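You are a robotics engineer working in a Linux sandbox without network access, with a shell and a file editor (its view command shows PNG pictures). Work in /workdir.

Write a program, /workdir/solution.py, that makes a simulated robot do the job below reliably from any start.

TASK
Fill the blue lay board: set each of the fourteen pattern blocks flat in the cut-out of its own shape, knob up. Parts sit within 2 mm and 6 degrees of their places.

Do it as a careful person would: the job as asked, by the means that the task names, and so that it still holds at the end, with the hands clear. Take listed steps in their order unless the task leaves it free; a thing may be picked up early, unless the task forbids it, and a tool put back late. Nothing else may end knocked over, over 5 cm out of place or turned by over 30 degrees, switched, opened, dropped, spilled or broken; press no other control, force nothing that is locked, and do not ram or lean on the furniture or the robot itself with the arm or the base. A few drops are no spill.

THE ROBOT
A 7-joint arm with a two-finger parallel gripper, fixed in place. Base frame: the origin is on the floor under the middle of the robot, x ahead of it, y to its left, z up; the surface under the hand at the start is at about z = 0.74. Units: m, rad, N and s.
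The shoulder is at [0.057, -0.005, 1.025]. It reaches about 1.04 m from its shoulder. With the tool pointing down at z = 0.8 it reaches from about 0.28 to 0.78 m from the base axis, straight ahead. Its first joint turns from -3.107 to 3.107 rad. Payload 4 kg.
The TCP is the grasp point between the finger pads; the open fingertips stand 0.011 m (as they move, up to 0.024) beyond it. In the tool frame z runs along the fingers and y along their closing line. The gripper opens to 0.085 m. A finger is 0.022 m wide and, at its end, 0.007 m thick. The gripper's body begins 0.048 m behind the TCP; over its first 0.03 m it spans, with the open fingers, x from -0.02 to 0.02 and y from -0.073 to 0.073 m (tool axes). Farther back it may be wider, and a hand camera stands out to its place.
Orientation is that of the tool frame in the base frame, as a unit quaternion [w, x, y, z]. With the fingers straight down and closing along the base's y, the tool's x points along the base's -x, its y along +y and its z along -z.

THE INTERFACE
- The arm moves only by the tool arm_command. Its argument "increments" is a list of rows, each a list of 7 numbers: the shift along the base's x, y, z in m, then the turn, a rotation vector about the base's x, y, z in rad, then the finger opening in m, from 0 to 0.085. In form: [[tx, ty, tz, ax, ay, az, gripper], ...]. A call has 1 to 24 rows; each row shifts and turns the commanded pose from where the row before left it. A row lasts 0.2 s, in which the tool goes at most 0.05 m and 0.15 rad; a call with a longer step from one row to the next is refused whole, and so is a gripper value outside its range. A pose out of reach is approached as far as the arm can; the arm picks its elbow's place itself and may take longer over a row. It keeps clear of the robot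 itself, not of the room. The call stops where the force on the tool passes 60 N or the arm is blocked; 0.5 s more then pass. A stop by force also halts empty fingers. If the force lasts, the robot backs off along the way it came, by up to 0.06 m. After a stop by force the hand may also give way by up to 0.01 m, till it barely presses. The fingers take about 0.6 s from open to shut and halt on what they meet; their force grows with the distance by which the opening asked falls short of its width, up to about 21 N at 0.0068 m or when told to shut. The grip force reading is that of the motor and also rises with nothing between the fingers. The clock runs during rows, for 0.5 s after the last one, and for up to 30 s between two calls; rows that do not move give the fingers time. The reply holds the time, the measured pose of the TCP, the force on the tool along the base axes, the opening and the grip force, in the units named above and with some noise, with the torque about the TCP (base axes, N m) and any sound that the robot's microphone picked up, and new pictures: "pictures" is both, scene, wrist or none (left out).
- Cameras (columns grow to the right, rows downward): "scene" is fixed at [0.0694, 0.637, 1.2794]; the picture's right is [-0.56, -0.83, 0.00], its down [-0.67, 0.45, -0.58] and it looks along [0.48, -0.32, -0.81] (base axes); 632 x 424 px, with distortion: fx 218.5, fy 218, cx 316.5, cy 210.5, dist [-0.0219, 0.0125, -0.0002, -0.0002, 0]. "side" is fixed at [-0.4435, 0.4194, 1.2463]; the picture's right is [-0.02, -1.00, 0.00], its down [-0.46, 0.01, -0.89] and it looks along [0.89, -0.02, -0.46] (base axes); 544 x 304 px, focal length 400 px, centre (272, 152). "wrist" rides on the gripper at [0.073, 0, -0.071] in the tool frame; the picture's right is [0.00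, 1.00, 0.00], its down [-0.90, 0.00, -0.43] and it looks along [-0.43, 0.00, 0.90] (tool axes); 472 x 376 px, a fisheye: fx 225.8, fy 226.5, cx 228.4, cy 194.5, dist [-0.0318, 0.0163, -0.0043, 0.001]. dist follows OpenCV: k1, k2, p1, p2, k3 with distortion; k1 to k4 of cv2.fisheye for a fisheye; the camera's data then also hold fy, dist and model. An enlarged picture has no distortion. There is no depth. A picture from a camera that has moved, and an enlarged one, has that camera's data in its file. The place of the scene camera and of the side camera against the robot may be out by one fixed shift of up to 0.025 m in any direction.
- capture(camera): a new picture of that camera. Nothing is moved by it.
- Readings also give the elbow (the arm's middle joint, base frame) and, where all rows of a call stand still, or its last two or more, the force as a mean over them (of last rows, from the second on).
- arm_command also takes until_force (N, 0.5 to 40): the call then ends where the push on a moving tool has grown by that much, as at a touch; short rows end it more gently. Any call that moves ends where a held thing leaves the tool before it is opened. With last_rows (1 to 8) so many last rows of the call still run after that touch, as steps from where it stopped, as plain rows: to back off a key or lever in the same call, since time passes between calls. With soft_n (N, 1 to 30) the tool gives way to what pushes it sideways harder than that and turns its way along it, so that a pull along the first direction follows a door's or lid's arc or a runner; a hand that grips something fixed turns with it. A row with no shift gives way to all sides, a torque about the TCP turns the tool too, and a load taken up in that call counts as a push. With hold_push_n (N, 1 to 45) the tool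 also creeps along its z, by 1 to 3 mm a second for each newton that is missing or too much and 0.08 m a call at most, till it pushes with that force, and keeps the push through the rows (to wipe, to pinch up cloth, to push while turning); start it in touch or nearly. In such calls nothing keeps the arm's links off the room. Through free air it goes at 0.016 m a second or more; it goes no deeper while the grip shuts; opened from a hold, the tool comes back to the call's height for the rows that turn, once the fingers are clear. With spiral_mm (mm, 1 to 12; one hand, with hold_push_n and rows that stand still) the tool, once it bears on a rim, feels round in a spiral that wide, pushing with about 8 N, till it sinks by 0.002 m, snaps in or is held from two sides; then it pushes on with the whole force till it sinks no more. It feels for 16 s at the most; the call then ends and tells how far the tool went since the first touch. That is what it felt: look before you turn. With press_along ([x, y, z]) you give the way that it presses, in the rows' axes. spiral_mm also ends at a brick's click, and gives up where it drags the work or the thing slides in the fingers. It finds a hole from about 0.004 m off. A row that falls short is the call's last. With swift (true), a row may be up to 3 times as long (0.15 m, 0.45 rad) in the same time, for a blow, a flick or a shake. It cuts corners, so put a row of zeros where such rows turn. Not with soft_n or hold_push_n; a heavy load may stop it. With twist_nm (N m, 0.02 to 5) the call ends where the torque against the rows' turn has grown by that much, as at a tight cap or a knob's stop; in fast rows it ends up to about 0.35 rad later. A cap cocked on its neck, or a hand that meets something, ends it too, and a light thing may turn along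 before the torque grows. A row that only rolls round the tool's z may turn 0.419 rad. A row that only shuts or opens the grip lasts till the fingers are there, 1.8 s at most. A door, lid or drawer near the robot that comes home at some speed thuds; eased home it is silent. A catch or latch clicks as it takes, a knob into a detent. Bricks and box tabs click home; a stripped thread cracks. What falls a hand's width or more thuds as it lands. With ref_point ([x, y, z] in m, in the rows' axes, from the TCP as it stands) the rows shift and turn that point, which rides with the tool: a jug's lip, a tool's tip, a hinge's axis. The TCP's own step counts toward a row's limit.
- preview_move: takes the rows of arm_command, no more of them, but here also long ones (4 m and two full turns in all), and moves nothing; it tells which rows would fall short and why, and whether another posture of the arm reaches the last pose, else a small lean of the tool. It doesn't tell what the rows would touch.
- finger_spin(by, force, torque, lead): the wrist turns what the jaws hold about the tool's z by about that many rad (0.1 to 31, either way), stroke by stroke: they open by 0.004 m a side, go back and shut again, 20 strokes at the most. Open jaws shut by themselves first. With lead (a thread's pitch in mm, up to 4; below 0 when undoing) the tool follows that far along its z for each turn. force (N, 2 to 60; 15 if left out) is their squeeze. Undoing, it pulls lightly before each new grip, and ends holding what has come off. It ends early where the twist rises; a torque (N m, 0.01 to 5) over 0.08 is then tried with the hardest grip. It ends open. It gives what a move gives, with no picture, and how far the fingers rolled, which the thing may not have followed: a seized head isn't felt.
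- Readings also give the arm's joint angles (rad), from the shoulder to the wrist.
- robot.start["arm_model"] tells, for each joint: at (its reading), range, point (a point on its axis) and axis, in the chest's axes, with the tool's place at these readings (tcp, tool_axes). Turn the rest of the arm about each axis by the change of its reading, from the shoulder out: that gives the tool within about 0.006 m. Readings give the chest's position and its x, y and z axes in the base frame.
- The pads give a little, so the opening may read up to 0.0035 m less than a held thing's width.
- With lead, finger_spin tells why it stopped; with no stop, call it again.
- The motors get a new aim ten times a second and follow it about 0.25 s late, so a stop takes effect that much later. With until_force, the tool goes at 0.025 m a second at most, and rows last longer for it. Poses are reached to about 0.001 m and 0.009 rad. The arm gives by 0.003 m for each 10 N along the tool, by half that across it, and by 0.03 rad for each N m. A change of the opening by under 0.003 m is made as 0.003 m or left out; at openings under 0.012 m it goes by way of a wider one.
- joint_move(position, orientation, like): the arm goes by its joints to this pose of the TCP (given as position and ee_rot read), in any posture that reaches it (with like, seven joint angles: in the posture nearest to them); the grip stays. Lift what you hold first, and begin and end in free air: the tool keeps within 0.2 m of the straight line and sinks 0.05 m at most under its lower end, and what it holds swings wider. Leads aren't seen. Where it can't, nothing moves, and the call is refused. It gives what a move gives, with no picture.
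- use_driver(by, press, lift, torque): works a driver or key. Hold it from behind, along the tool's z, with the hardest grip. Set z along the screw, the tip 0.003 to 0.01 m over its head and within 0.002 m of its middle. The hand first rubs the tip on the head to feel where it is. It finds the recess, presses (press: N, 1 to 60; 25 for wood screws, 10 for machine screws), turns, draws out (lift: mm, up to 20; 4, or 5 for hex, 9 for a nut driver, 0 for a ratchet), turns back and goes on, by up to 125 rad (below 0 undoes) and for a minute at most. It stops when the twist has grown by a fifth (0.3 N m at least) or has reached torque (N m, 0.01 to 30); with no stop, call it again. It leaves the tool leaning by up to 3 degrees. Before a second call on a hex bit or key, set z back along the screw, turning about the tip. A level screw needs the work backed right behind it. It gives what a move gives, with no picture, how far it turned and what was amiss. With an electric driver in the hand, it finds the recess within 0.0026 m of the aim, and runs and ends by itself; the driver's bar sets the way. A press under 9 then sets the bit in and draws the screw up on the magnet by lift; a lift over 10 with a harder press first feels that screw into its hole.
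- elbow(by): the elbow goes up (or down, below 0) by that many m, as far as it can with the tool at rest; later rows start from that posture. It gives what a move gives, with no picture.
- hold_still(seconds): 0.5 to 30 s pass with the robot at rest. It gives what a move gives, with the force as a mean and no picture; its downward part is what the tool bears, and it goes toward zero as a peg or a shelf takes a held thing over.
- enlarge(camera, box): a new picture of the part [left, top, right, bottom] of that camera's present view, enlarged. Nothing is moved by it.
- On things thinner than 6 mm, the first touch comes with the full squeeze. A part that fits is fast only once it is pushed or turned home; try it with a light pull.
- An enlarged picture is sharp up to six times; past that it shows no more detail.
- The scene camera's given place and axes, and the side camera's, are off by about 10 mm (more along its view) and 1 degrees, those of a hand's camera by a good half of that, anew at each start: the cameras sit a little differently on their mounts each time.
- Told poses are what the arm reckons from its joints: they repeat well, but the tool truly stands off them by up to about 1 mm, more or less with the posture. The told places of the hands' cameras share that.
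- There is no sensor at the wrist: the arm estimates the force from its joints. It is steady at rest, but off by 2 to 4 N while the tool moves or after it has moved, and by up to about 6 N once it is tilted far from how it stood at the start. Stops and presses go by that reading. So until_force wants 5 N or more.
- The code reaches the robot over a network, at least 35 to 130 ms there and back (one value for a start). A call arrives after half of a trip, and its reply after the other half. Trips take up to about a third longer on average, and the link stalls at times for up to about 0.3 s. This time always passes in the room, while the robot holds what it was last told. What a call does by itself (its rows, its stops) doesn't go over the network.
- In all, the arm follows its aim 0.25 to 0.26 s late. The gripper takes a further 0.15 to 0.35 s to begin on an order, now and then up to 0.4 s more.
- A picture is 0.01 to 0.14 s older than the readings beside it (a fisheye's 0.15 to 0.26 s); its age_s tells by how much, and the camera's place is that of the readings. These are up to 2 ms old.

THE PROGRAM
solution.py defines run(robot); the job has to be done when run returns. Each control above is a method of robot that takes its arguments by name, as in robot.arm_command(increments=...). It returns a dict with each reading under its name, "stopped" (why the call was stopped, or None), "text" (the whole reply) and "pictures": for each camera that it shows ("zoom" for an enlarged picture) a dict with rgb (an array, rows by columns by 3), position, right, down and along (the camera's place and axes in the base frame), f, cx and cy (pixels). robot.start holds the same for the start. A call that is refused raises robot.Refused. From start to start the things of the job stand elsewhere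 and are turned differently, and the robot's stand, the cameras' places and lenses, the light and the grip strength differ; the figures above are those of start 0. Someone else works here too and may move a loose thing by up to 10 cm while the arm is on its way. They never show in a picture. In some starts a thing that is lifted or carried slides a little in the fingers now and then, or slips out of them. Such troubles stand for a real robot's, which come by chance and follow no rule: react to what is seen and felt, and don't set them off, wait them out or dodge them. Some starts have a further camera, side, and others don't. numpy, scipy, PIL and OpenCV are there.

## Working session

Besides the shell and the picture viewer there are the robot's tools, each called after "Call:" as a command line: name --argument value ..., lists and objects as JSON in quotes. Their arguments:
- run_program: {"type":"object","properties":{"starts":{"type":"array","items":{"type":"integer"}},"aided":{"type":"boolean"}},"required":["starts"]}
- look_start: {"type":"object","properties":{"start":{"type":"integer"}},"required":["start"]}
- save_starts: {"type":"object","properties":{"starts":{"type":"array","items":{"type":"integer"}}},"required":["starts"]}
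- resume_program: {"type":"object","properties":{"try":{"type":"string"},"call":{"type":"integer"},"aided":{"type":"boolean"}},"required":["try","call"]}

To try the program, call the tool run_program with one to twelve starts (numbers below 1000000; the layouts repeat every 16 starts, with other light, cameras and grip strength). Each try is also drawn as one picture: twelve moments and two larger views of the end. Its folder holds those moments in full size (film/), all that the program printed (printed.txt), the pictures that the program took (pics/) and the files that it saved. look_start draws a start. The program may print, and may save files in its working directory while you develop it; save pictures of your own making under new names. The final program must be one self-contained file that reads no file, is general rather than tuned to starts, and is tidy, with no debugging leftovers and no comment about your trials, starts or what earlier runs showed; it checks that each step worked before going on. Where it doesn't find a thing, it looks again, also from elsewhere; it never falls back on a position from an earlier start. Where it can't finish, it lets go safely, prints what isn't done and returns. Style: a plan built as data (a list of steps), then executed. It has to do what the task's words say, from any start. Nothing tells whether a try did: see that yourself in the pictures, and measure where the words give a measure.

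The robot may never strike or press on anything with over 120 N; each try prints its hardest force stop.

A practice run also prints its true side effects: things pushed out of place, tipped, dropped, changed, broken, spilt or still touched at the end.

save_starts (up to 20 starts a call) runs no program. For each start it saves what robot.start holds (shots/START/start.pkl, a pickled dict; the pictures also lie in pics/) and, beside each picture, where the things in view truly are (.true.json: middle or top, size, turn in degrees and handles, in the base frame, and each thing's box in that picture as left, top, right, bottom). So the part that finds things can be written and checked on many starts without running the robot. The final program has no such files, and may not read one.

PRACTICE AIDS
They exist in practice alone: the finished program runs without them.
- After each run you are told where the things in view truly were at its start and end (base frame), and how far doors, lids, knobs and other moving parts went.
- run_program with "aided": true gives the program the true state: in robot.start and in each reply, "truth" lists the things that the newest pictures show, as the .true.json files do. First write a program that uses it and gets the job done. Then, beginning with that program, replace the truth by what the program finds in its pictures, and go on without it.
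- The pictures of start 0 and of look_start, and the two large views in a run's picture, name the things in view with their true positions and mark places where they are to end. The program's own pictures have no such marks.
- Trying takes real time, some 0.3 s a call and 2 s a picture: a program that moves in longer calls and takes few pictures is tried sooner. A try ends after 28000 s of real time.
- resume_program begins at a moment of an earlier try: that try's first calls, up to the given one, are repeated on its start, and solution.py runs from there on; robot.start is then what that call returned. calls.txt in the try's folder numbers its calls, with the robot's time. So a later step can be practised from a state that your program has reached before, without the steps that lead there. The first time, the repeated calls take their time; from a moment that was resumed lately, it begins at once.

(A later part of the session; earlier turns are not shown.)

Call:
run_program --starts '[1]' --aided true

```text
start 1: the program ran to its end; ended at 7 s after 12 calls; force stops 0; side effects: none; picture: runs/002_start1/film.png
truly, at the start (base frame, m): skirt block middle [0.585, -0.469, 0.753], turned -101.0 degrees; skirt block middle [0.644, 0.461, 0.753], turned -147.0 degrees; bodice block middle [0.356, -0.323, 0.753], turned 151.0 degrees; bodice block middle [0.499, 0.375, 0.753], turned -110.0 degrees; bodice block middle [0.531, 0.27, 0.753], turned -117.0 degrees; bodice block middle [0.406, -0.212, 0.753], turned 98.0 degrees; sleeve block middle [0.397, 0.268, 0.753], turned -177.0 degrees; sleeve block middle [0.66, -0.357, 0.753], turned -146.0 degrees; yoke block middle [0.454, 0.495, 0.753], turned 8.0 degrees; collar block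 middle [0.56, -0.29, 0.753], turned -53.0 degrees; facing block middle [0.371, 0.419, 0.753], turned 105.0 degrees; pocket block middle [0.447, -0.385, 0.753], turned 3.0 degrees; cuff block middle [0.63, -0.253, 0.753], turned -113.0 degrees; cuff block middle [0.305, 0.228, 0.753], turned -115.0 degrees; lay board middle [0.525, 0.002, 0.749], turned -90.0 degrees
truly, at the end (base frame, m): skirt block middle [0.585, -0.469, 0.753], turned -101.0 degrees; skirt block middle [0.644, 0.461, 0.753], turned -147.0 degrees; bodice block middle [0.356, -0.323, 0.753], turned 151.0 degrees; bodice block middle [0.499, 0.375, 0.753], turned -110.0 degrees; bodice block middle [0.531, 0.27, 0.753], turned -117.0 degrees; bodice block middle [0.406, -0.212, 0.753], turned 98.0 degrees; sleeve block middle [0.397, 0.268, 0.753], turned -177.0 degrees; sleeve block middle [0.66, -0.357, 0.753], turned -146.0 degrees; yoke block middle [0.454, 0.495, 0.753], turned 8.0 degrees; collar block middle [0.56, -0.29, 0.753], turned -53.0 degrees; facing block middle [0.371, 0.419, 0.753], turned 105.0 degrees; pocket block middle [0.447, -0.385, 0.753], turned 3.0 degrees; cuff block middle [0.63, -0.253, 0.753], turned -113.0 degrees; cuff block middle [0.305, 0.228, 0.753], turned -115.0 degrees; lay board middle [0.525, 0.002, 0.749], turned -90.0 degrees
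, 'text': 'would fall short: row 1 (row 1: joint 4 at its end (1 is at the shoulder); short by 0.171 m and 0.0 rad; no clear posture reaches the last pose from here)', 'would fall short': 'row 1 (row 1: joint 4 at its end (1 is at the shoulder); short by 0.171 m and 0.0 rad; no clear posture reaches the last pose from here)', 'truth': [{'name': 'skirt block', 'centre': [0.585, -0.469, 0.753], 'size': [0.07, 0.104, 0.026], 'yaw': -101.0, 'tilt': 0, 'foot_top_z': [0.74, 0.766]}, {'name': 'skirt block', 'centre': [0.644, 0.461, 0.753], 'size': [0.06, 0.11, 0.026], 'yaw': -147.0, 'tilt': 0, 'foot_top_z': [0.74, 0.766]}, {'name': 'bodice block', 'centre': [0.356, -0.323, 0.753], 'size': [0.052, 0.082, 0.026], 'yaw': 151.0, 'tilt': 0, 'foot_top_z': [0.74, 0.766]}, {'name': 'bodice block', 'centre': [0.499, 0.375, 0.753], 'size': [0.052, 0.082, 0.026], 'yaw': -110.0, 'tilt': 0, 'foot_top_z': [0.74, 0.766]}, {'name': 'bodice block', 'centre': [0.531, 0.27, 0.753], 'size': [0.05, 0.083, 0.026], 'yaw': -117.0, 'tilt': 0, 'foot_top_z': [0.74, 0.766]}, {'name': 'bodice block', 'centre': [0.406, -0.212, 0.753], 'size': [0.05, 0.083, 0.026], 'yaw': 98.0, 'tilt': 0, 'foot_top_z': [0.74, 0.766]}, {'name': 'sleeve block', 'centre': [0.397, 0.268, 0.753], 'size': [0.07, 0.048, 0.026], 'yaw': -177.0, 'tilt': 0, 'foot_top_z': [0.74, 0.766]}, {'name': 'sleeve block', 'centre': [0.66, -0.357, 0.753], 'size': [0.07, 0.048, 0.026], 'yaw': -146.0, 'tilt': 0, 'foot_top_z': [0.74, 0.766]}, {'name': 'yoke block', 'centre': [0.454, 0.495, 0.753], 'size': [0.07, 0.03, 0.026], 'yaw': 8.0, 'tilt': 0, 'foot_top_z': [0.74, 0.766]}, {'name': 'collar block', 'centre': [0.56, -0.29, 0.753], 'size': [0.072, 0.029, 0.026], 'yaw': -53.0, 'tilt': 0, 'foot_top_z': [0.74, 0.766]}, {'name': 'facing block', 'centre':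 [0.371, 0.419, 0.753], 'size': [0.042, 0.044, 0.026], 'yaw': 105.0, 'tilt': 0, 'foot_top_z': [0.74, 0.766]}, {'name': 'pocket block', 'centre': [0.447, -0.385, 0.753], 'size': [0.032, 0.038, 0.026], 'yaw': 3.0, 'tilt': 0, 'foot_top_z': [0.74, 0.766]}, {'name': 'cuff block', 'centre': [0.63, -0.253, 0.753], 'size': [0.052, 0.022, 0.026], 'yaw': -113.0, 'tilt': 0, 'foot_top_z': [0.74, 0.766]}, {'name': 'cuff block', 'centre': [0.305, 0.228, 0.753], 'size': [0.052, 0.022, 0.026], 'yaw': -115.0, 'tilt': 0, 'foot_top_z': [0.74, 0.766]}, {'name': 'lay board', 'centre': [0.525, 0.002, 0.749], 'size': [0.332, 0.238, 0.018], 'yaw': -90.0, 'tilt': 0, 'foot_top_z': [0.74, 0.758]}], 'pictures': {}}
```

```bash
cd /workdir; ls -R runs/002_start1 | head -60; cut -c1-600 runs/002_start1/printed.txt | grep -v "^\[{" | head -90; cat runs/002_start1/calls.txt
```

```text
runs/002_start1:
calls.txt
film
film.png
log.pkl
pics
printed.txt
solution.py

runs/002_start1/film:
00_0s.png
01_0s.png
02_2s.png
03_2s.png
04_2s.png
05_5s.png
06_5s.png
07_7s.png
08_7s.png
09_7s.png
10_7s.png
11_7s.png

runs/002_start1/pics:
000_scene.json
000_scene.png
000_side.json
000_side.png
000_wrist.json
000_wrist.png
001_scene.json
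001_scene.png
001_wrist.json
001_wrist.png
002_zoom.json
002_zoom.png
003_zoom.json
003_zoom.png
004_zoom.json
004_zoom.png
005_zoom.json
005_zoom.png
006_scene.json
006_scene.png
006_wrist.json
006_wrist.png
007_zoom.json
007_zoom.png
008_zoom.json
008_zoom.png
009_scene.json
009_scene.png
009_wrist.json
009_wrist.png
010_zoom.json
010_zoom.png
011_wrist.json
011_wrist.png
clock: 1.7
position: [0.5253, 0.0005, 0.8992]
ee_rot: [0.0, -0.001, 1.0, 0.0]
wrist_force: [-0.4, 1.0, 0.5]
wrist_torque: [-0.18, -0.27, 0.14]
opening: 0.0853
grasp_force: 0.0
joint angles: [-0.691, 0.96, -1.354, 1.641, 0.96, 1.354, 2.332]
elbow: [0.3159, -0.2259, 1.2708]
joints allow a turn about the tool's z of: [6.283, -0.873]
chest position: [-0.0, 0.0, 1.0248]
chest axes: [[1.0, 0.0, 0.0], [0.0, 1.0, 0.0], [0.0, 0.0, 1.0]]
0.76 times; it has an f, cx and cy of its own
{'position': array([4.477e-01, 1.000e-04, 9.784e-01]), 'right': array([-0.0015,  1.    ,  0.0013]), 'down': array([9.024e-01, 8.000e-04, 4.309e-01]), 'along': array([ 0.4309,  0.0018, -0.9025]), 'f': 172.2, 'cx': 231.7, 'cy': 306.6, 'age_s': 0.229, 'rgb': (472, 472, 3)}
['stopped', 'text', '0.76 times; it has an f, cx and cy of its own', 'truth', 'pictures']
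1.99 times; it has an f, cx and cy of its own
{'position': array([ 0.4477, -0.    ,  0.9784]), 'right': array([-0.0013,  1.    ,  0.0014]), 'down': array([9.024e-01, 6.000e-04, 4.311e-01]), 'along': array([ 0.4311,  0.0018, -0.9024]), 'f': 449.0, 'cx': 278.7, 'cy': 521.9, 'age_s': 0.235, 'rgb': (472, 472, 3)}
['stopped', 'text', '1.99 times; it has an f, cx and cy of its own', 'truth', 'pictures']
5.06 times; it has an f, cx and cy of its own
{'position': array([ 0.4477, -0.    ,  0.9785]), 'right': array([-0.0012,  1.    ,  0.0014]), 'down': array([9.023e-01, 5.000e-04, 4.313e-01]), 'along': array([ 0.4313,  0.0017, -0.9023]), 'f': 1142.8, 'cx': 226.0, 'cy': 816.6, 'age_s': 0.219, 'rgb': (472, 472, 3)}
['stopped', 'text', '5.06 times; it has an f, cx and cy of its own', 'truth', 'pictures']
0.49 times; it has an f, cx and cy of its own
{'position': array([ 4.476e-01, -1.000e-04,  9.785e-01]), 'right': array([-0.0011,  1.    ,  0.0015]), 'down': array([9.022e-01, 4.000e-04, 4.314e-01]), 'along': array([ 0.4314,  0.0017, -0.9022]), 'f': 110.0, 'cx': 235.8, 'cy': 235.8, 'age_s': 0.212, 'rgb': (472, 472, 3)}
['stopped', 'text', '0.49 times; it has an f, cx and cy of its own', 'truth', 'pictures']
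clock: 4.6
position: [0.5311, 0.2689, 0.8216]
ee_rot: [0.001, 0.0, 1.0, 0.0]
wrist_force: [-1.7, 0.8, 1.5]
wrist_torque: [-0.05, -0.33, 0.13]
opening: 0.0853
grasp_force: 0.1
joint angles: [-0.021, 1.105, -1.155, 1.435, 1.028, 1.269, 1.911]
elbow: [0.4331, -0.0169, 1.2191]
joints allow a turn about the tool's z of: [6.283, -1.222]
chest position: [-0.0, 0.0, 1.0248]
chest axes: [[1.0, 0.0, 0.0], [0.0, 1.0, 0.0], [0.0, 0.0, 1.0]]
1.96 times; it has an f, cx and cy of its own
{'position': array([0.4533, 0.2683, 0.9006]), 'right': array([-4.0e-04,  1.0e+00,  2.4e-03]), 'down': array([ 9.020e-01, -6.000e-04,  4.317e-01]), 'along': array([ 0.4317,  0.0024, -0.902 ]), 'f': 443.1, 'cx': 231.4, 'cy': 322.0, 'age_s': 0.224, 'rgb': (472, 472, 3)}
['stopped', 'text', '1.96 times; it has an f, cx and cy of its own', 'truth', 'pictures']
3.47 times; it has an f, cx and cy of its own
{'position': array([ 0.2406, -0.4796,  1.2843]), 'right': array([ 0.7055, -0.7087,  0.    ]), 'down': array([-0.4901, -0.4879, -0.7223]), 'along': array([ 0.5119,  0.5096, -0.6915]), 'f': 981.3, 'cx': 652.6, 'cy': 527.1, 'age_s': 0.107, 'rgb': (421, 632, 3)}
['stopped', 'text', '3.47 times; it has an f, cx and cy of its own', 'truth', 'pictures']
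clock: 6.7
position: [0.5303, 0.2705, 0.799]
ee_rot: [-0.001, 0.0, 1.0, -0.001]
wrist_force: [1.1, 0.2, 0.6]
wrist_torque: [-0.09, 0.02, -0.01]
opening: 0.0299
grasp_force: 0.0
joint angles: [-0.016, 1.145, -1.145, 1.445, 1.065, 1.246, 1.89]
elbow: [0.44, -0.0148, 1.204]
joints allow a turn about the tool's z of: [6.283, -1.222]
chest position: [-0.0, 0.0, 1.0248]
chest axes: [[1.0, 0.0, 0.0], [0.0, 1.0, 0.0], [0.0, 0.0, 1.0]]
2.07 times; it has an f, cx and cy of its own
{'position': array([0.4531, 0.2703, 0.8782]), 'right': array([-5.e-04,  1.e+00,  3.e-04]), 'down': array([9.037e-01, 3.000e-04, 4.282e-01]), 'along': array([ 4.282e-01,  5.000e-04, -9.037e-01]), 'f': 466.6, 'cx': 231.3, 'cy': 247.5, 'age_s': 0.24, 'rgb': (472, 472, 3)}
['stopped', 'text', '2.07 times; it has an f, cx and cy of its own', 'truth', 'pictures']
taken
['stopped', 'text', 'taken', 'truth', 'pictures']
{'stopped': None, 'text': 'would fall short: row 1 (row 1: joint 4 at its end (1 is at the shoulder); short by 0.171 m and 0.0 rad; no clear posture reaches the last pose from here)', 'would fall short': 'row 1 (row 1: joint 4 at its end (1 is at the shoulder); short by 0.171 m and 0.0 rad; no clear posture reaches the last pose from here)', 'truth': [{'name': 'skirt block', 'centre': [0.585, -0.469, 0.753], 'size': [0.07, 0.104, 0.026], 'yaw': -101.0, 'tilt': 0, 'foot_top_z': [0.74, 0.766]}, {'name': 'skirt block', 'centre': [0.644, 0.461, 0.753], 'size': [0.06, 0.11, 0.026], 'yaw': -147.0, '
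1 1.7 s arm_command
2 1.8 s enlarge
3 1.8 s enlarge
4 1.9 s enlarge
5 1.9 s enlarge
6 4.6 s arm_command
7 4.7 s enlarge
8 4.7 s enlarge
9 6.7 s arm_command
10 6.8 s enlarge
11 6.8 s capture
12 6.9 s preview_move
```

```bash
cd /workdir; cat > mont.py <<'EOF'
import sys,cv2,numpy as np
def mont(files,out,cols=3,scale=1.0):
    ims=[cv2.imread(f) if isinstance(f,str) else f for f in files]
    ims=[cv2.resize(i,None,fx=scale,fy=scale,interpolation=cv2.INTER_CUBIC if scale>1 else cv2.INTER_AREA) for i in ims]
    h=max(i.shape[0] for i in ims); w=max(i.shape[1] for i in ims)
    ims=[cv2.copyMakeBorder(i,0,h-i.shape[0],0,w-i.shape[1],0) for i in ims]
    while len(ims)%cols: ims.append(np.zeros_like(ims[0]))
    cv2.imwrite(out,np.vstack([np.hstack(ims[r:r+cols]) for r in range(0,len(ims),cols)]))
if __name__=='__main__':
    mont(sys.argv[4:],sys.argv[1],int(sys.argv[2]),float(sys.argv[3]))
EOF
P=runs/002_start1/pics; python3 mont.py v/a.png 3 1.3 $P/001_wrist.png $P/002_zoom.png $P/003_zoom.png $P/004_zoom.png $P/006_wrist.png $P/007_zoom.png $P/008_zoom.png $P/009_wrist.png $P/010_zoom.png; cat $P/001_wrist.json
```

```text
{"position": [0.4478, 0.0002, 0.9783], "right": [-0.0017, 1.0, 0.0013], "down": [0.9027, 0.001, 0.4304], "along": [0.4304, 0.0019, -0.9027], "f": 225.8, "cx": 228.4, "cy": 194.5, "fy": 226.5, "dist": [-0.0318, 0.0163, -0.0043, 0.001], "model": "fisheye", "age_s": 0.226}
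```

View /workdir/v/a.png

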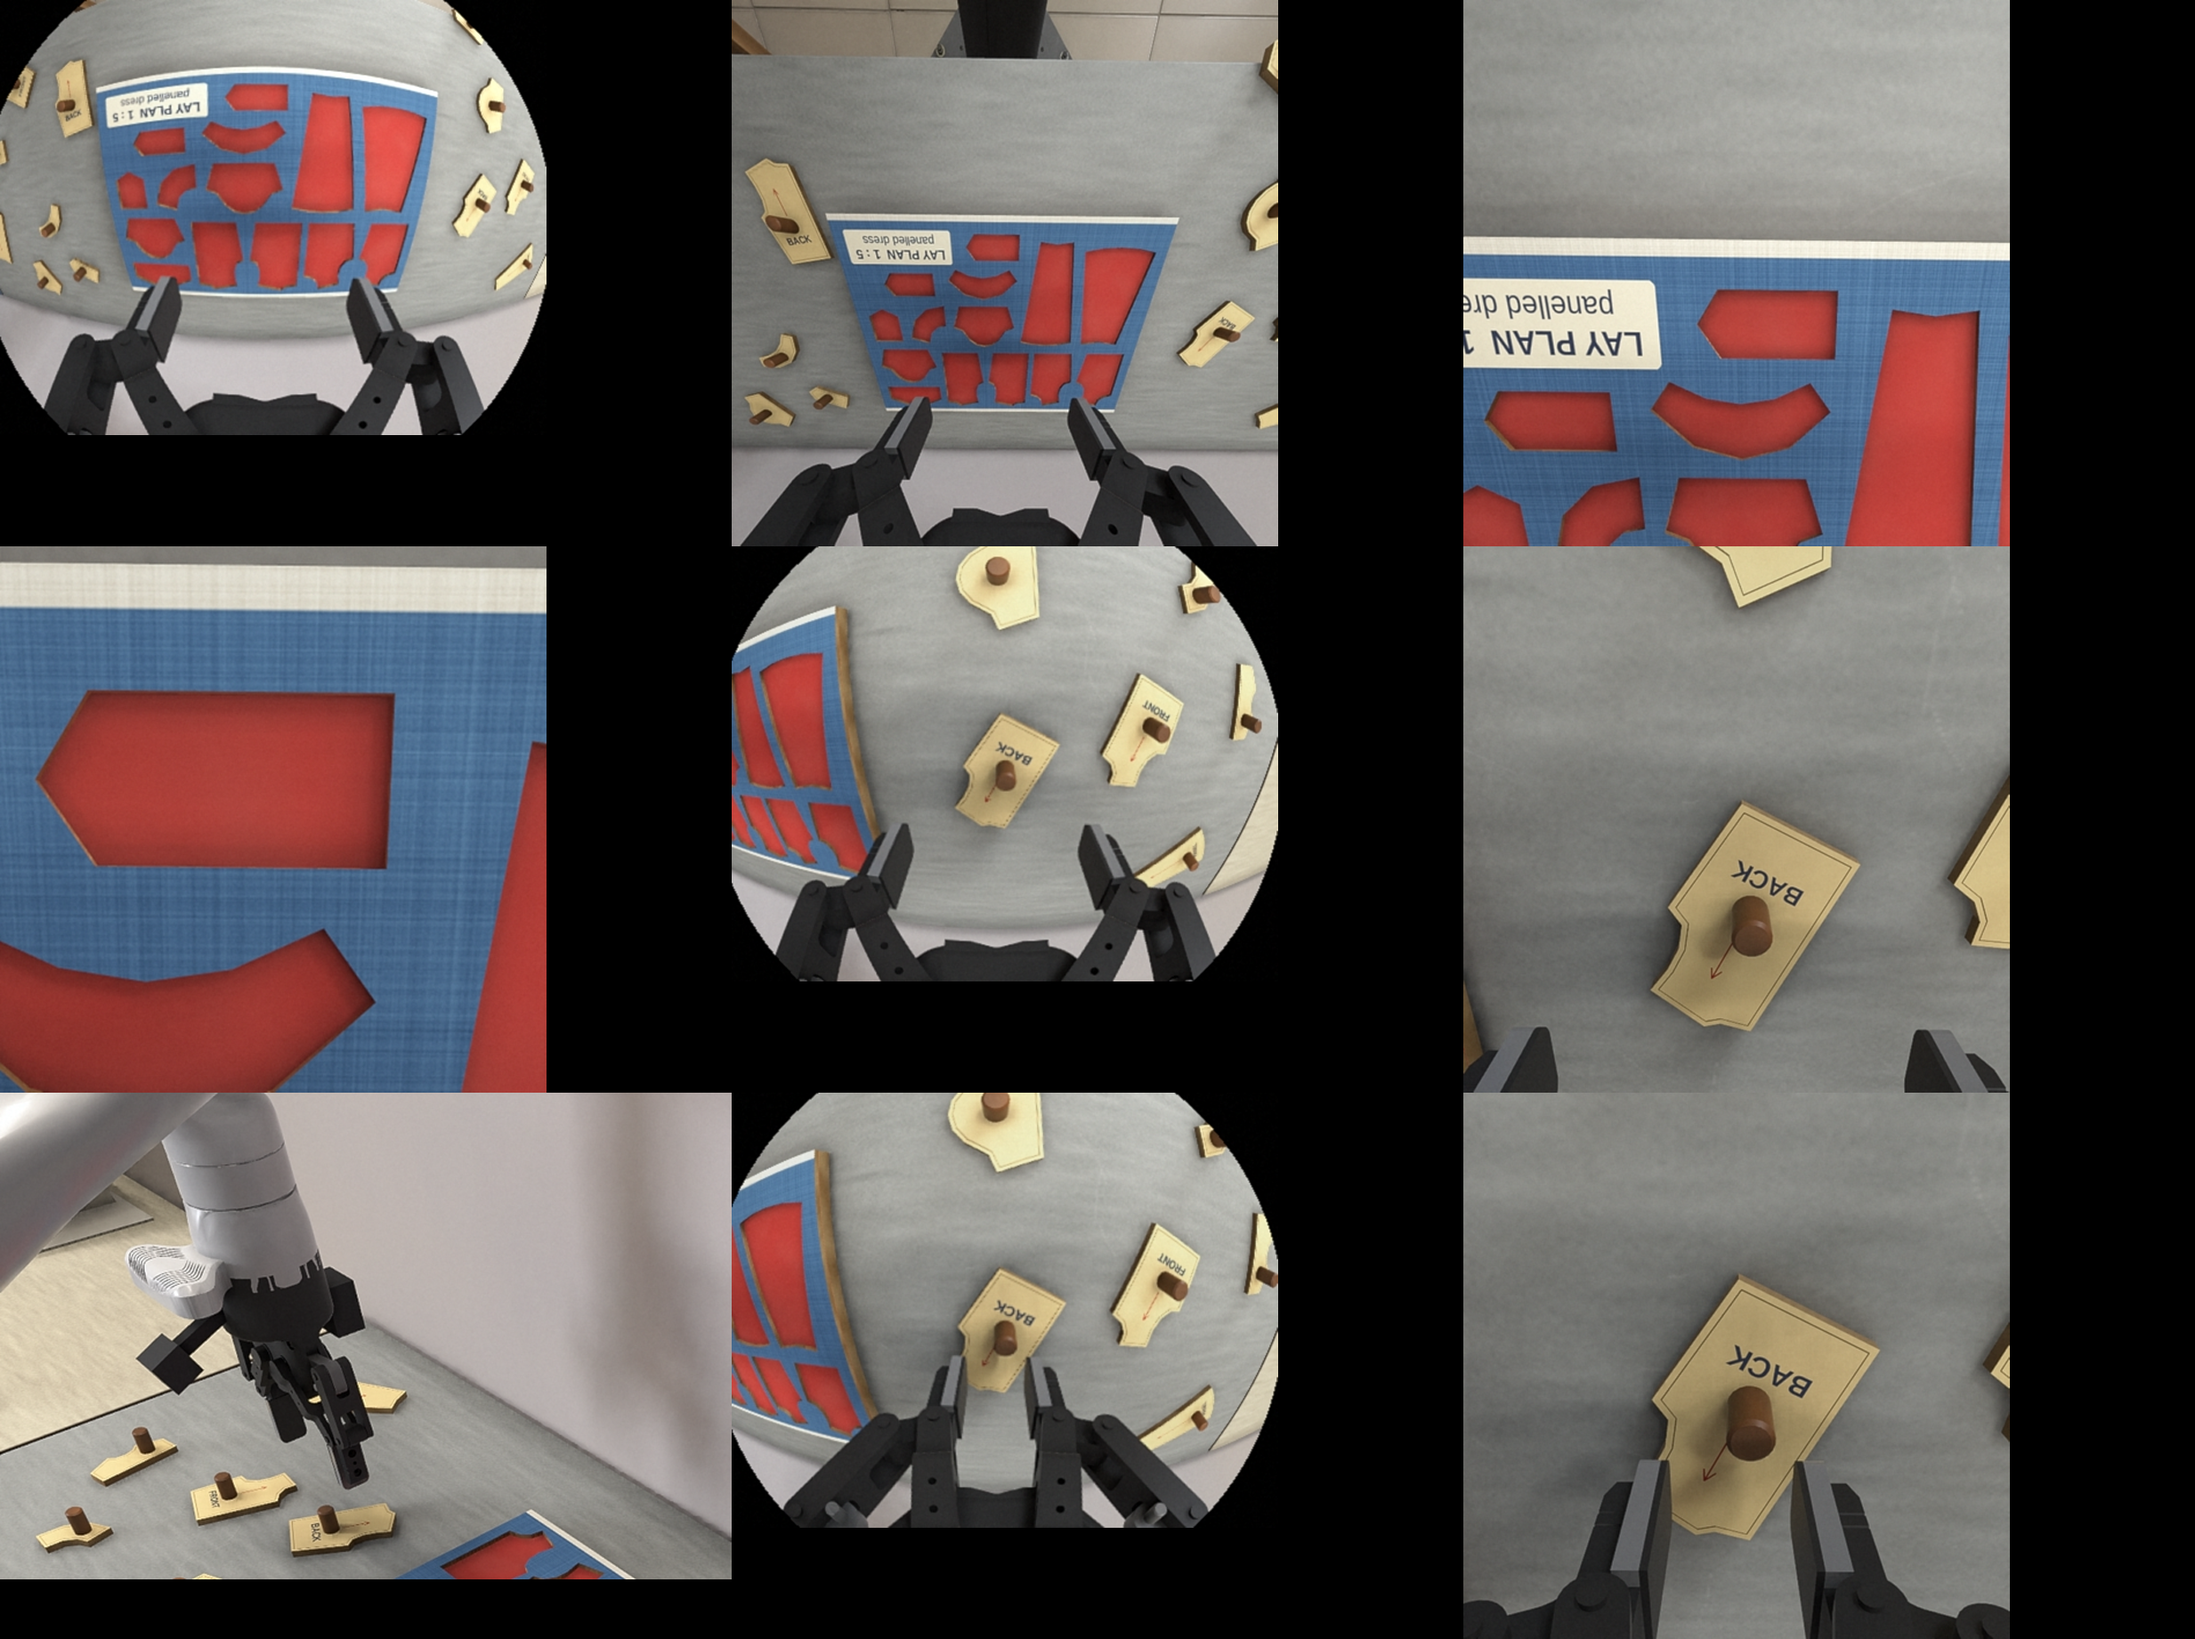

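```bash
cd /workdir; python3 -c "
import json,numpy as np
for s in range(16):
    T={}
    for c in ('scene','wrist','side'):
        for x in json.load(open(f'shots/{s}/pics/000_{c}.true.json'))['things']: T[(x['name'],tuple(x['centre']))]=x
    t=list(T.values()); b=[x for x in t if 'board' in x['name']]
    if not b: print(s,'no board',len(t)); continue
    b=b[0]; a=np.radians(b['yaw']); ex=np.array([np.cos(a),np.sin(a)]); ey=np.array([-ex[1],ex[0]])
    P=np.array([x['centre'][:2] for x in t if 'block' in x['name']]); L=(P-b['centre'][:2])@np.c_[ex,ey]
    r=np.hypot(P[:,0]-0.06,P[:,1])
    D=np.linalg.norm(P[:,None]-P[None],axis=2)+np.eye(len(P))
    print(s,len(t),b['centre'],b['yaw'],'along',L[:,0].min().round(3),L[:,0].max().round(3),'to wall',np.sort(L[:,1])[-3:].round(3),'front',L[:,1].min().round(3),'r',np.sort(r)[-3:].round(3),r.min().round(3),'gap',D.min().round(3))
"
cat > exp1.py <<'EOF'
import numpy as np, pickle, cv2
from scipy.spatial.transform import Rotation as Rot
def quat(q): return Rot.from_quat([q[1],q[2],q[3],q[0]])
def down(yaw): return Rot.from_euler('z',yaw)*Rot.from_euler('y',np.pi)
def run(robot):
    log=[('start',robot.start)]
    S=dict(p=np.array(robot.start['position']),yaw=0.0,r=robot.start)
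    W=robot.start['pictures']['wrist']
    K=np.array([[W['f'],0,W['cx']],[0,W['fy'],W['cy']],[0,0,1]]); D=np.array(W['dist'])
    R0=quat(robot.start['ee_rot']); mt=R0.inv().apply(W['position']-np.array(robot.start['position'])); mR=R0.inv().as_matrix()@np.c_[W['right'],W['down'],W['along']]
    def go(p,yaw,g=0.085,pics='none',tag='move'):
        d=np.array(p)-S['p']; w=np.array([0,0,yaw-S['yaw']])
        n=int(max(np.ceil(np.linalg.norm(d)/0.045),np.ceil(np.linalg.norm(w)/0.14),1))
        rows=[list(d/n)+list(w/n)+[g]]*n+[[0]*6+[g]]*2
        while rows:
            r=robot.arm_command(increments=rows[:24],pictures=pics if len(rows)<=24 else 'none'); rows=rows[24:]
        S.update(p=np.array(p),yaw=yaw,r=r); log.append((tag,r)); print(tag,np.round(p,4),round(yaw,3),r['position'],r['ee_rot'],r['joint angles'],r['stopped'],r.get("joints allow a turn about the tool's z of")); return r
    def zoom(pts,tag):
        r=S['r']; R=quat(r['ee_rot']); c=np.array(r['position'])+R.apply(mt); Rc=R.as_matrix()@mR
        q=(np.array(pts)-c)@Rc; q=q[:,:2]/q[:,2:]
        lo,hi=q.min(0),q.max(0); m=(lo+hi)/2
        e=np.array([[lo[0],m[1]],[m[0],lo[1]],[hi[0],m[1]],[m[0],hi[1]]])
        u=cv2.fisheye.distortPoints(e[None],K,D)[0]
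        b=[max(u[0,0],0),max(u[1,1],0),min(u[2,0],472),min(u[3,1],376)]
        z=robot.enlarge(camera='wrist',box=[int(x) for x in b]); log.append((tag,z))
    T=robot.start['truth']; b=[x for x in T if 'board' in x['name']][0]
    a=np.radians(b['yaw']); ex=np.array([np.cos(a),np.sin(a),0]); ey=np.array([-ex[1],ex[0],0]); C=np.array(b['centre'][:2]+[0.758]); y0=a+np.pi/2
    corners=[C+i*0.166*ex+j*0.119*ey for i in(-1,1) for j in(-1,1)]
    def campose(c,yaw): return np.array(c)-down(yaw).apply(mt)
    def fwd(yaw): return np.array([np.cos(yaw),np.sin(yaw),0])
    for dy,h,back in ((0,0.25,0.04),(-np.pi/2,0.30,0.04),(-np.pi,0.25,0.04),(-np.pi/4,0.3,0.04),(0,0.21,0.02)):
        go(campose(C+[0,0,h]-back*fwd(y0+dy),y0+dy),y0+dy,pics='wrist',tag='boardfish'); zoom(corners,'board')
    for i in(-1,0,1):
        for j in(-1,1):
            zoom([C+(i*0.1+k*0.07)*ex+(j*0.05+l*0.07)*ey for k in(-1,1) for l in(-1,1)],'tile')
    for s in(-1,1):
        go(C+s*0.3*ex-0.06*ey+[0,0,0.18],y0 if s<0 else y0-0.5,pics='both',tag='survey')
    B=sorted([x for x in T if 'block' in x['name']],key=lambda x:-np.dot(x['centre'],ex))
    for x in B:
        p=np.array(x['centre']); az=np.arctan2(p[1],p[0]-0.06); r=np.hypot(p[0]-0.06,p[1])
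        rr=min(r+0.03,0.69); t=np.array([0.06+rr*np.cos(az),rr*np.sin(az),0.85])
        over=np.dot(t-C,ey)-0.12
        if over>0: t-=over*ey
        go(t,az,tag='over'); p[2]=0.746
        zoom([p+0.075*np.array([np.cos(k),np.sin(k),0]) for k in np.arange(12)*np.pi/6],('block',x))
    pickle.dump(log,open('log.pkl','wb'))
EOF
cp exp1.py solution.py
```

```text
0 15 [0.37, 0.373, 0.749] -45.0 along -0.368 0.488 to wall [0.163 0.177 0.18 ] front -0.176 r [0.68  0.692 0.735] 0.325 gap 0.073
1 15 [0.525, 0.002, 0.749] -90.0 along -0.493 0.471 to wall [0.105 0.119 0.135] front -0.22 r [0.698 0.704 0.744] 0.335 gap 0.079
2 15 [0.525, 0.052, 0.749] -90.0 along -0.44 0.425 to wall [0.155 0.17  0.186] front -0.193 r [0.693 0.697 0.762] 0.361 gap 0.077
3 15 [0.475, -0.048, 0.749] -90.0 along -0.451 0.522 to wall [0.146 0.154 0.186] front -0.164 r [0.654 0.704 0.72 ] 0.36 gap 0.093
4 no board 14
5 15 [0.575, 0.002, 0.749] -90.0 along -0.519 0.475 to wall [0.119 0.133 0.148] front -0.174 r [0.709 0.719 0.804] 0.354 gap 0.112
6 15 [0.37, 0.373, 0.749] -45.0 along -0.458 0.455 to wall [0.174 0.174 0.18 ] front -0.181 r [0.699 0.704 0.794] 0.331 gap 0.096
7 15 [0.625, 0.052, 0.749] -90.0 along -0.504 0.501 to wall [0.087 0.127 0.154] front -0.178 r [0.743 0.769 0.85 ] 0.397 gap 0.086
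8 no board 14
9 15 [0.441, 0.373, 0.749] -45.0 along -0.508 0.509 to wall [0.153 0.161 0.195] front -0.148 r [0.735 0.771 0.78 ] 0.462 gap 0.088
10 15 [0.475, 0.052, 0.749] -90.0 along -0.5 0.475 to wall [0.1   0.161 0.177] front -0.17 r [0.607 0.655 0.742] 0.306 gap 0.103
11 15 [0.475, -0.098, 0.749] -90.0 along -0.52 0.368 to wall [0.132 0.166 0.171] front -0.183 r [0.622 0.682 0.719] 0.239 gap 0.102
12 15 [0.405, 0.337, 0.749] -45.0 along -0.459 0.509 to wall [0.093 0.139 0.144] front -0.173 r [0.699 0.73  0.747] 0.323 gap 0.097
13 15 [0.334, 0.408, 0.749] -45.0 along -0.467 0.489 to wall [0.123 0.125 0.176] front -0.196 r [0.679 0.705 0.74 ] 0.303 gap 0.086
14 no board 14
15 15 [0.441, 0.302, 0.749] -45.0 along -0.472 0.504 to wall [0.141 0.163 0.168] front -0.174 r [0.691 0.706 0.747] 0.435 gap 0.074
```

Call:
run_program --starts '[1,12]' --aided true

```text
start 1: the program ran to its end; ended at 49 s after 46 calls; force stops 0; side effects: none; picture: runs/003_start1/film.png
truly, at the start (base frame, m): skirt block middle [0.585, -0.469, 0.753], turned -101.0 degrees; skirt block middle [0.644, 0.461, 0.753], turned -147.0 degrees; bodice block middle [0.356, -0.323, 0.753], turned 151.0 degrees; bodice block middle [0.499, 0.375, 0.753], turned -110.0 degrees; bodice block middle [0.531, 0.27, 0.753], turned -117.0 degrees; bodice block middle [0.406, -0.212, 0.753], turned 98.0 degrees; sleeve block middle [0.397, 0.268, 0.753], turned -177.0 degrees; sleeve block middle [0.66, -0.357, 0.753], turned -146.0 degrees; yoke block middle [0.454, 0.495, 0.753], turned 8.0 degrees; collar block middle [0.56, -0.29, 0.753], turned -53.0 degrees; facing block middle [0.371, 0.419, 0.753], turned 105.0 degrees; pocket block middle [0.447, -0.385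, 0.753], turned 3.0 degrees; cuff block middle [0.63, -0.253, 0.753], turned -113.0 degrees; cuff block middle [0.305, 0.228, 0.753], turned -115.0 degrees; lay board middle [0.525, 0.002, 0.749], turned -90.0 degrees
truly, at the end (base frame, m): skirt block middle [0.585, -0.469, 0.753], turned -101.0 degrees; skirt block middle [0.644, 0.461, 0.753], turned -147.0 degrees; bodice block middle [0.356, -0.323, 0.753], turned 151.0 degrees; bodice block middle [0.499, 0.375, 0.753], turned -110.0 degrees; bodice block middle [0.531, 0.27, 0.753], turned -117.0 degrees; bodice block middle [0.406, -0.212, 0.753], turned 98.0 degrees; sleeve block middle [0.397, 0.268, 0.753], turned -177.0 degrees; sleeve block middle [0.66, -0.357, 0.753], turned -146.0 degrees; yoke block middle [0.454, 0.495, 0.753], turned 8.0 degrees; collar block middle [0.56, -0.29, 0.753], turned -53.0 degrees; facing block middle [0.371, 0.419, 0.753], turned 105.0 degrees; pocket block middle [0.447, -0.385, 0.753], turned 3.0 degrees; cuff block middle [0.63, -0.253, 0.753], turned -113.0 degrees; cuff block middle [0.305, 0.228, 0.753], turned -115.0 degrees; blue tape gun middle [0.351, 0.844, 0.769], turned 93.0 degrees
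] [0.033, 0.906, -1.267, 1.435, 0.86, 1.422, 1.834] None [6.283, -1.396]
survey [ 0.465 -0.298  0.938] -0.5 [0.4637, -0.2986, 0.9376] [0.001, 0.247, 0.969, 0.002] [-1.276, 0.986, -1.408, 1.447, 0.969, 1.501, 2.541] None [6.283, -0.698]
over [ 0.5746 -0.4597  0.85  ] -0.729 [0.5738, -0.4599, 0.8492] [0.0, 0.355, 0.935, 0.0] [-0.953, 1.299, -1.192, 0.578, 1.11, 1.602, 2.836] None [6.109, -0.175]
over [ 0.4683 -0.4062  0.85  ] -0.783 [0.4679, -0.4058, 0.8491] [-0.001, 0.382, 0.924, 0.0] [-1.283, 1.155, -1.253, 1.262, 1.073, 1.422, 2.485] None [6.283, -0.524]
over [ 0.645  -0.3528  0.85  ] -0.537 [0.6445, -0.353, 0.849] [0.001, 0.266, 0.964, 0.0] [-0.796, 1.292, -1.213, 0.644, 1.121, 1.588, 2.801] None [6.109, -0.175]
over [ 0.3763 -0.3451  0.85  ] -0.829 [0.3752, -0.3448, 0.8494] [-0.001, 0.403, 0.915, 0.001] [-1.508, 1.045, -1.312, 1.691, 1.056, 1.288, 2.272] None [6.283, -0.873]
over [ 0.586  -0.3051  0.85  ] -0.526 [0.5846, -0.3047, 0.8493] [0.002, 0.262, 0.965, -0.001] [-0.972, 1.197, -1.258, 1.119, 1.1, 1.47, 2.548] None [6.283, -0.524]
over [ 0.645  -0.2652  0.85  ] -0.418 [0.6435, -0.2649, 0.849] [0.0, 0.21, 0.978, -0.002] [-0.792, 1.234, -1.23, 0.929, 1.103, 1.518, 2.655] None [6.283, -0.349]
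over [ 0.4316 -0.2277  0.85  ] -0.55 [0.4301, -0.2275, 0.8496] [-0.001, 0.272, 0.962, 0.0] [-1.279, 1.026, -1.351, 1.806, 1.065, 1.265, 2.206] None [6.283, -1.047]
over [0.327  0.2484 0.85  ] 0.749 [0.3254, 0.2491, 0.8489] [0.002, -0.366, 0.93, 0.002] [-0.077, 0.974, -1.428, 2.042, 1.073, 1.197, 2.065] None [6.283, -1.222]
over [0.4205 0.2867 0.85  ] 0.672 [0.4198, 0.2864, 0.8491] [0.0, -0.329, 0.944, -0.002] [-0.021, 1.066, -1.356, 1.719, 1.087, 1.314, 2.234] None [6.283, -0.873]
over [0.557  0.2849 0.85  ] 0.521 [0.556, 0.2849, 0.8487] [-0.002, -0.258, 0.966, -0.001] [0.01, 1.168, -1.283, 1.276, 1.096, 1.436, 2.471] None [6.283, -0.698]
over [0.5218 0.3945 0.85  ] 0.707 [0.5208, 0.3949, 0.8495] [0.001, -0.346, 0.938, 0.0] [0.26, 1.206, -1.279, 1.119, 1.117, 1.484, 2.543] None [6.283, -0.524]
over [0.3889 0.4431 0.85  ] 0.932 [0.3876, 0.4427, 0.8494] [0.0, -0.448, 0.894, 0.001] [0.379, 1.157, -1.316, 1.37, 1.108, 1.422, 2.41] None [6.283, -0.698]
over [0.6016 0.4275 0.85  ] 0.668 [0.6004, 0.4276, 0.849] [0.0, -0.326, 0.945, -0.001] [0.445, 1.304, -1.215, 0.579, 1.133, 1.609, 2.824] None [6.109, -0.175]
over [0.4727 0.5185 0.85  ] 0.899 [0.4717, 0.5185, 0.8497] [0.002, -0.434, 0.901, -0.001] [0.585, 1.265, -1.243, 0.798, 1.131, 1.559, 2.709] None [6.109, -0.349]

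start 12: the program ran to its end; ended at 51 s after 46 calls; force stops 0; side effects: none; picture: runs/003_start12/film.png
truly, at the start (base frame, m): skirt block middle [0.805, 0.049, 0.753], turned -128.0 degrees; skirt block middle [0.219, 0.528, 0.753], turned -95.0 degrees; bodice block middle [0.579, -0.017, 0.753], turned -154.0 degrees; bodice block middle [0.273, 0.666, 0.753], turned -30.0 degrees; bodice block middle [0.091, 0.635, 0.753], turned -2.0 degrees; bodice block middle [0.556, 0.118, 0.753], turned 54.0 degrees; sleeve block middle [0.345, 0.601, 0.753], turned 122.0 degrees; sleeve block middle [0.631, 0.243, 0.753], turned 30.0 degrees; yoke block middle [0.227, 0.276, 0.753], turned 110.0 degrees; collar block middle [0.443, 0.066, 0.753], turned -103.0 degrees; facing block middle [0.144, 0.725, 0.753], turned 88.0 degrees; pocket block middle [0.673, 0.1, 0.753], turned -168.0 degrees; cuff block middle [0.643, -0.145, 0.753], turned -44.0 degrees; cuff block middle [0.036, 0.486, 0.753], turned 74.0 degrees; lay board middle [0.405, 0.337, 0.749], turned -45.0 degrees
truly, at the end (base frame, m): skirt block middle [0.805, 0.049, 0.753], turned -128.0 degrees; skirt block middle [0.219, 0.528, 0.753], turned -95.0 degrees; bodice block middle [0.579, -0.017, 0.753], turned -154.0 degrees; bodice block middle [0.273, 0.666, 0.753], turned -30.0 degrees; bodice block middle [0.091, 0.635, 0.753], turned -2.0 degrees; bodice block middle [0.556, 0.118, 0.753], turned 54.0 degrees; sleeve block middle [0.345, 0.601, 0.753], turned 122.0 degrees; sleeve block middle [0.631, 0.243, 0.753], turned 30.0 degrees; yoke block middle [0.227, 0.276, 0.753], turned 110.0 degrees; collar block middle [0.443, 0.066, 0.753], turned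 -103.0 degrees; facing block middle [0.144, 0.725, 0.753], turned 88.0 degrees; pocket block middle [0.673, 0.1, 0.753], turned -168.0 degrees; cuff block middle [0.643, -0.145, 0.753], turned -44.0 degrees; cuff block middle [0.036, 0.486, 0.753], turned 74.0 degrees
, 0.9367] [0.0, -0.382, 0.924, 0.001] [0.974, 0.696, -0.747, 1.407, 0.482, 1.223, 2.157] None [6.109, -1.222]
survey [0.5747 0.0824 0.938 ] 0.285 [0.5762, 0.0824, 0.9375] [0.0, -0.141, 0.99, 0.002] [-0.187, 0.675, -0.609, 1.377, 0.389, 1.21, 2.969] None [6.283, -0.524]
over [ 0.6721 -0.1522  0.85  ] -0.244 [0.6729, -0.1523, 0.8484] [-0.001, 0.122, 0.993, 0.002] [-0.414, 0.981, -0.41, 0.995, 0.354, 1.23, 2.95] None [6.283, -0.175]
over [0.7485 0.0453 0.85  ] 0.066 [0.7494, 0.0458, 0.8489] [0.001, -0.032, 0.999, 0.0] [-0.042, 1.161, -0.443, 0.586, 0.408, 1.443, 3.007] None [6.283, 0.0]
over [ 0.609 -0.018  0.85 ] -0.033 [0.6098, -0.0176, 0.8492] [0.001, 0.016, 1.0, -0.001] [-0.353, 0.841, -0.602, 1.388, 0.506, 1.066, 2.772] None [6.283, -0.524]
over [0.7026 0.1048 0.85  ] 0.162 [0.7034, 0.1051, 0.8489] [0.002, -0.079, 0.997, 0.001] [-0.052, 1.066, -0.613, 0.878, 0.543, 1.321, 2.88] None [6.283, -0.175]
over [0.5852 0.1249 0.85  ] 0.234 [0.586, 0.1252, 0.8489] [0.0, -0.117, 0.993, 0.0] [-0.122, 0.84, -0.654, 1.424, 0.546, 1.063, 2.737] None [6.283, -0.698]
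over [0.6578 0.2539 0.85  ] 0.402 [0.6586, 0.2539, 0.8487] [0.0, -0.2, 0.98, 0.001] [0.173, 1.075, -0.654, 0.88, 0.581, 1.333, 2.868] None [6.283, -0.175]
over [0.4726 0.0711 0.85  ] 0.171 [0.4728, 0.0712, 0.8493] [0.0, -0.087, 0.996, 0.001] [-0.3, 0.63, -0.691, 1.868, 0.529, 0.836, 2.653] None [6.283, -1.047]
over [0.2425 0.3017 0.85  ] 1.027 [0.2422, 0.3012, 0.8491] [-0.001, -0.491, 0.871, 0.001] [0.382, 0.585, -0.895, 2.079, 0.651, 0.784, 2.485] None [6.283, -1.222]
over [0.322  0.5898 0.85  ] 1.128 [0.3219, 0.5893, 0.8486] [-0.001, -0.534, 0.846, 0.0] [0.878, 1.098, -0.798, 0.909, 0.709, 1.358, 2.775] None [6.283, -0.349]
over [0.2277 0.5567 0.85  ] 1.278 [0.2274, 0.5567, 0.8487] [0.001, -0.598, 0.802, 0.0] [0.894, 0.977, -0.838, 1.246, 0.719, 1.213, 2.679] None [6.283, -0.524]
over [0.2623 0.6494 0.85  ] 1.261 [0.2629, 0.6492, 0.8491] [-0.001, -0.59, 0.807, 0.001] [1.066, 1.185, -0.794, 0.667, 0.724, 1.464, 2.878] None [6.283, -0.175]
over [0.0345 0.516  0.85  ] 1.62 [0.0346, 0.5158, 0.8487] [0.001, 0.724, -0.69, -0.002] [1.131, 0.883, -0.897, 1.518, 0.742, 1.101, 2.569] None [5.934, -0.698]
over [0.0925 0.665  0.85  ] 1.522 [0.0923, 0.6647, 0.8485] [0.0, -0.69, 0.724, 0.002] [1.278, 1.152, -0.826, 0.78, 0.744, 1.421, 2.838] None [6.283, -0.175]
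over [0.1394 0.6854 0.85  ] 1.455 [0.1397, 0.6855, 0.8497] [0.0, -0.665, 0.747, 0.001] [1.276, 1.215, -0.801, 0.585, 0.738, 1.501, 2.911] None [6.283, -0.175]
```

```bash
cd /workdir; python3 -c "
import pickle,cv2
from mont import mont
L=pickle.load(open('runs/003_start1/log.pkl','rb'))
ims=[r['pictures']['zoom']['rgb'][...,::-1] for t,r in L if isinstance(t,tuple)]
L=pickle.load(open('runs/003_start12/log.pkl','rb'))
ims+=[r['pictures']['zoom']['rgb'][...,::-1] for t,r in L if isinstance(t,tuple)][:6]
mont(ims,'v/a.png',5,0.85)
"
```

```text
(no output)
```

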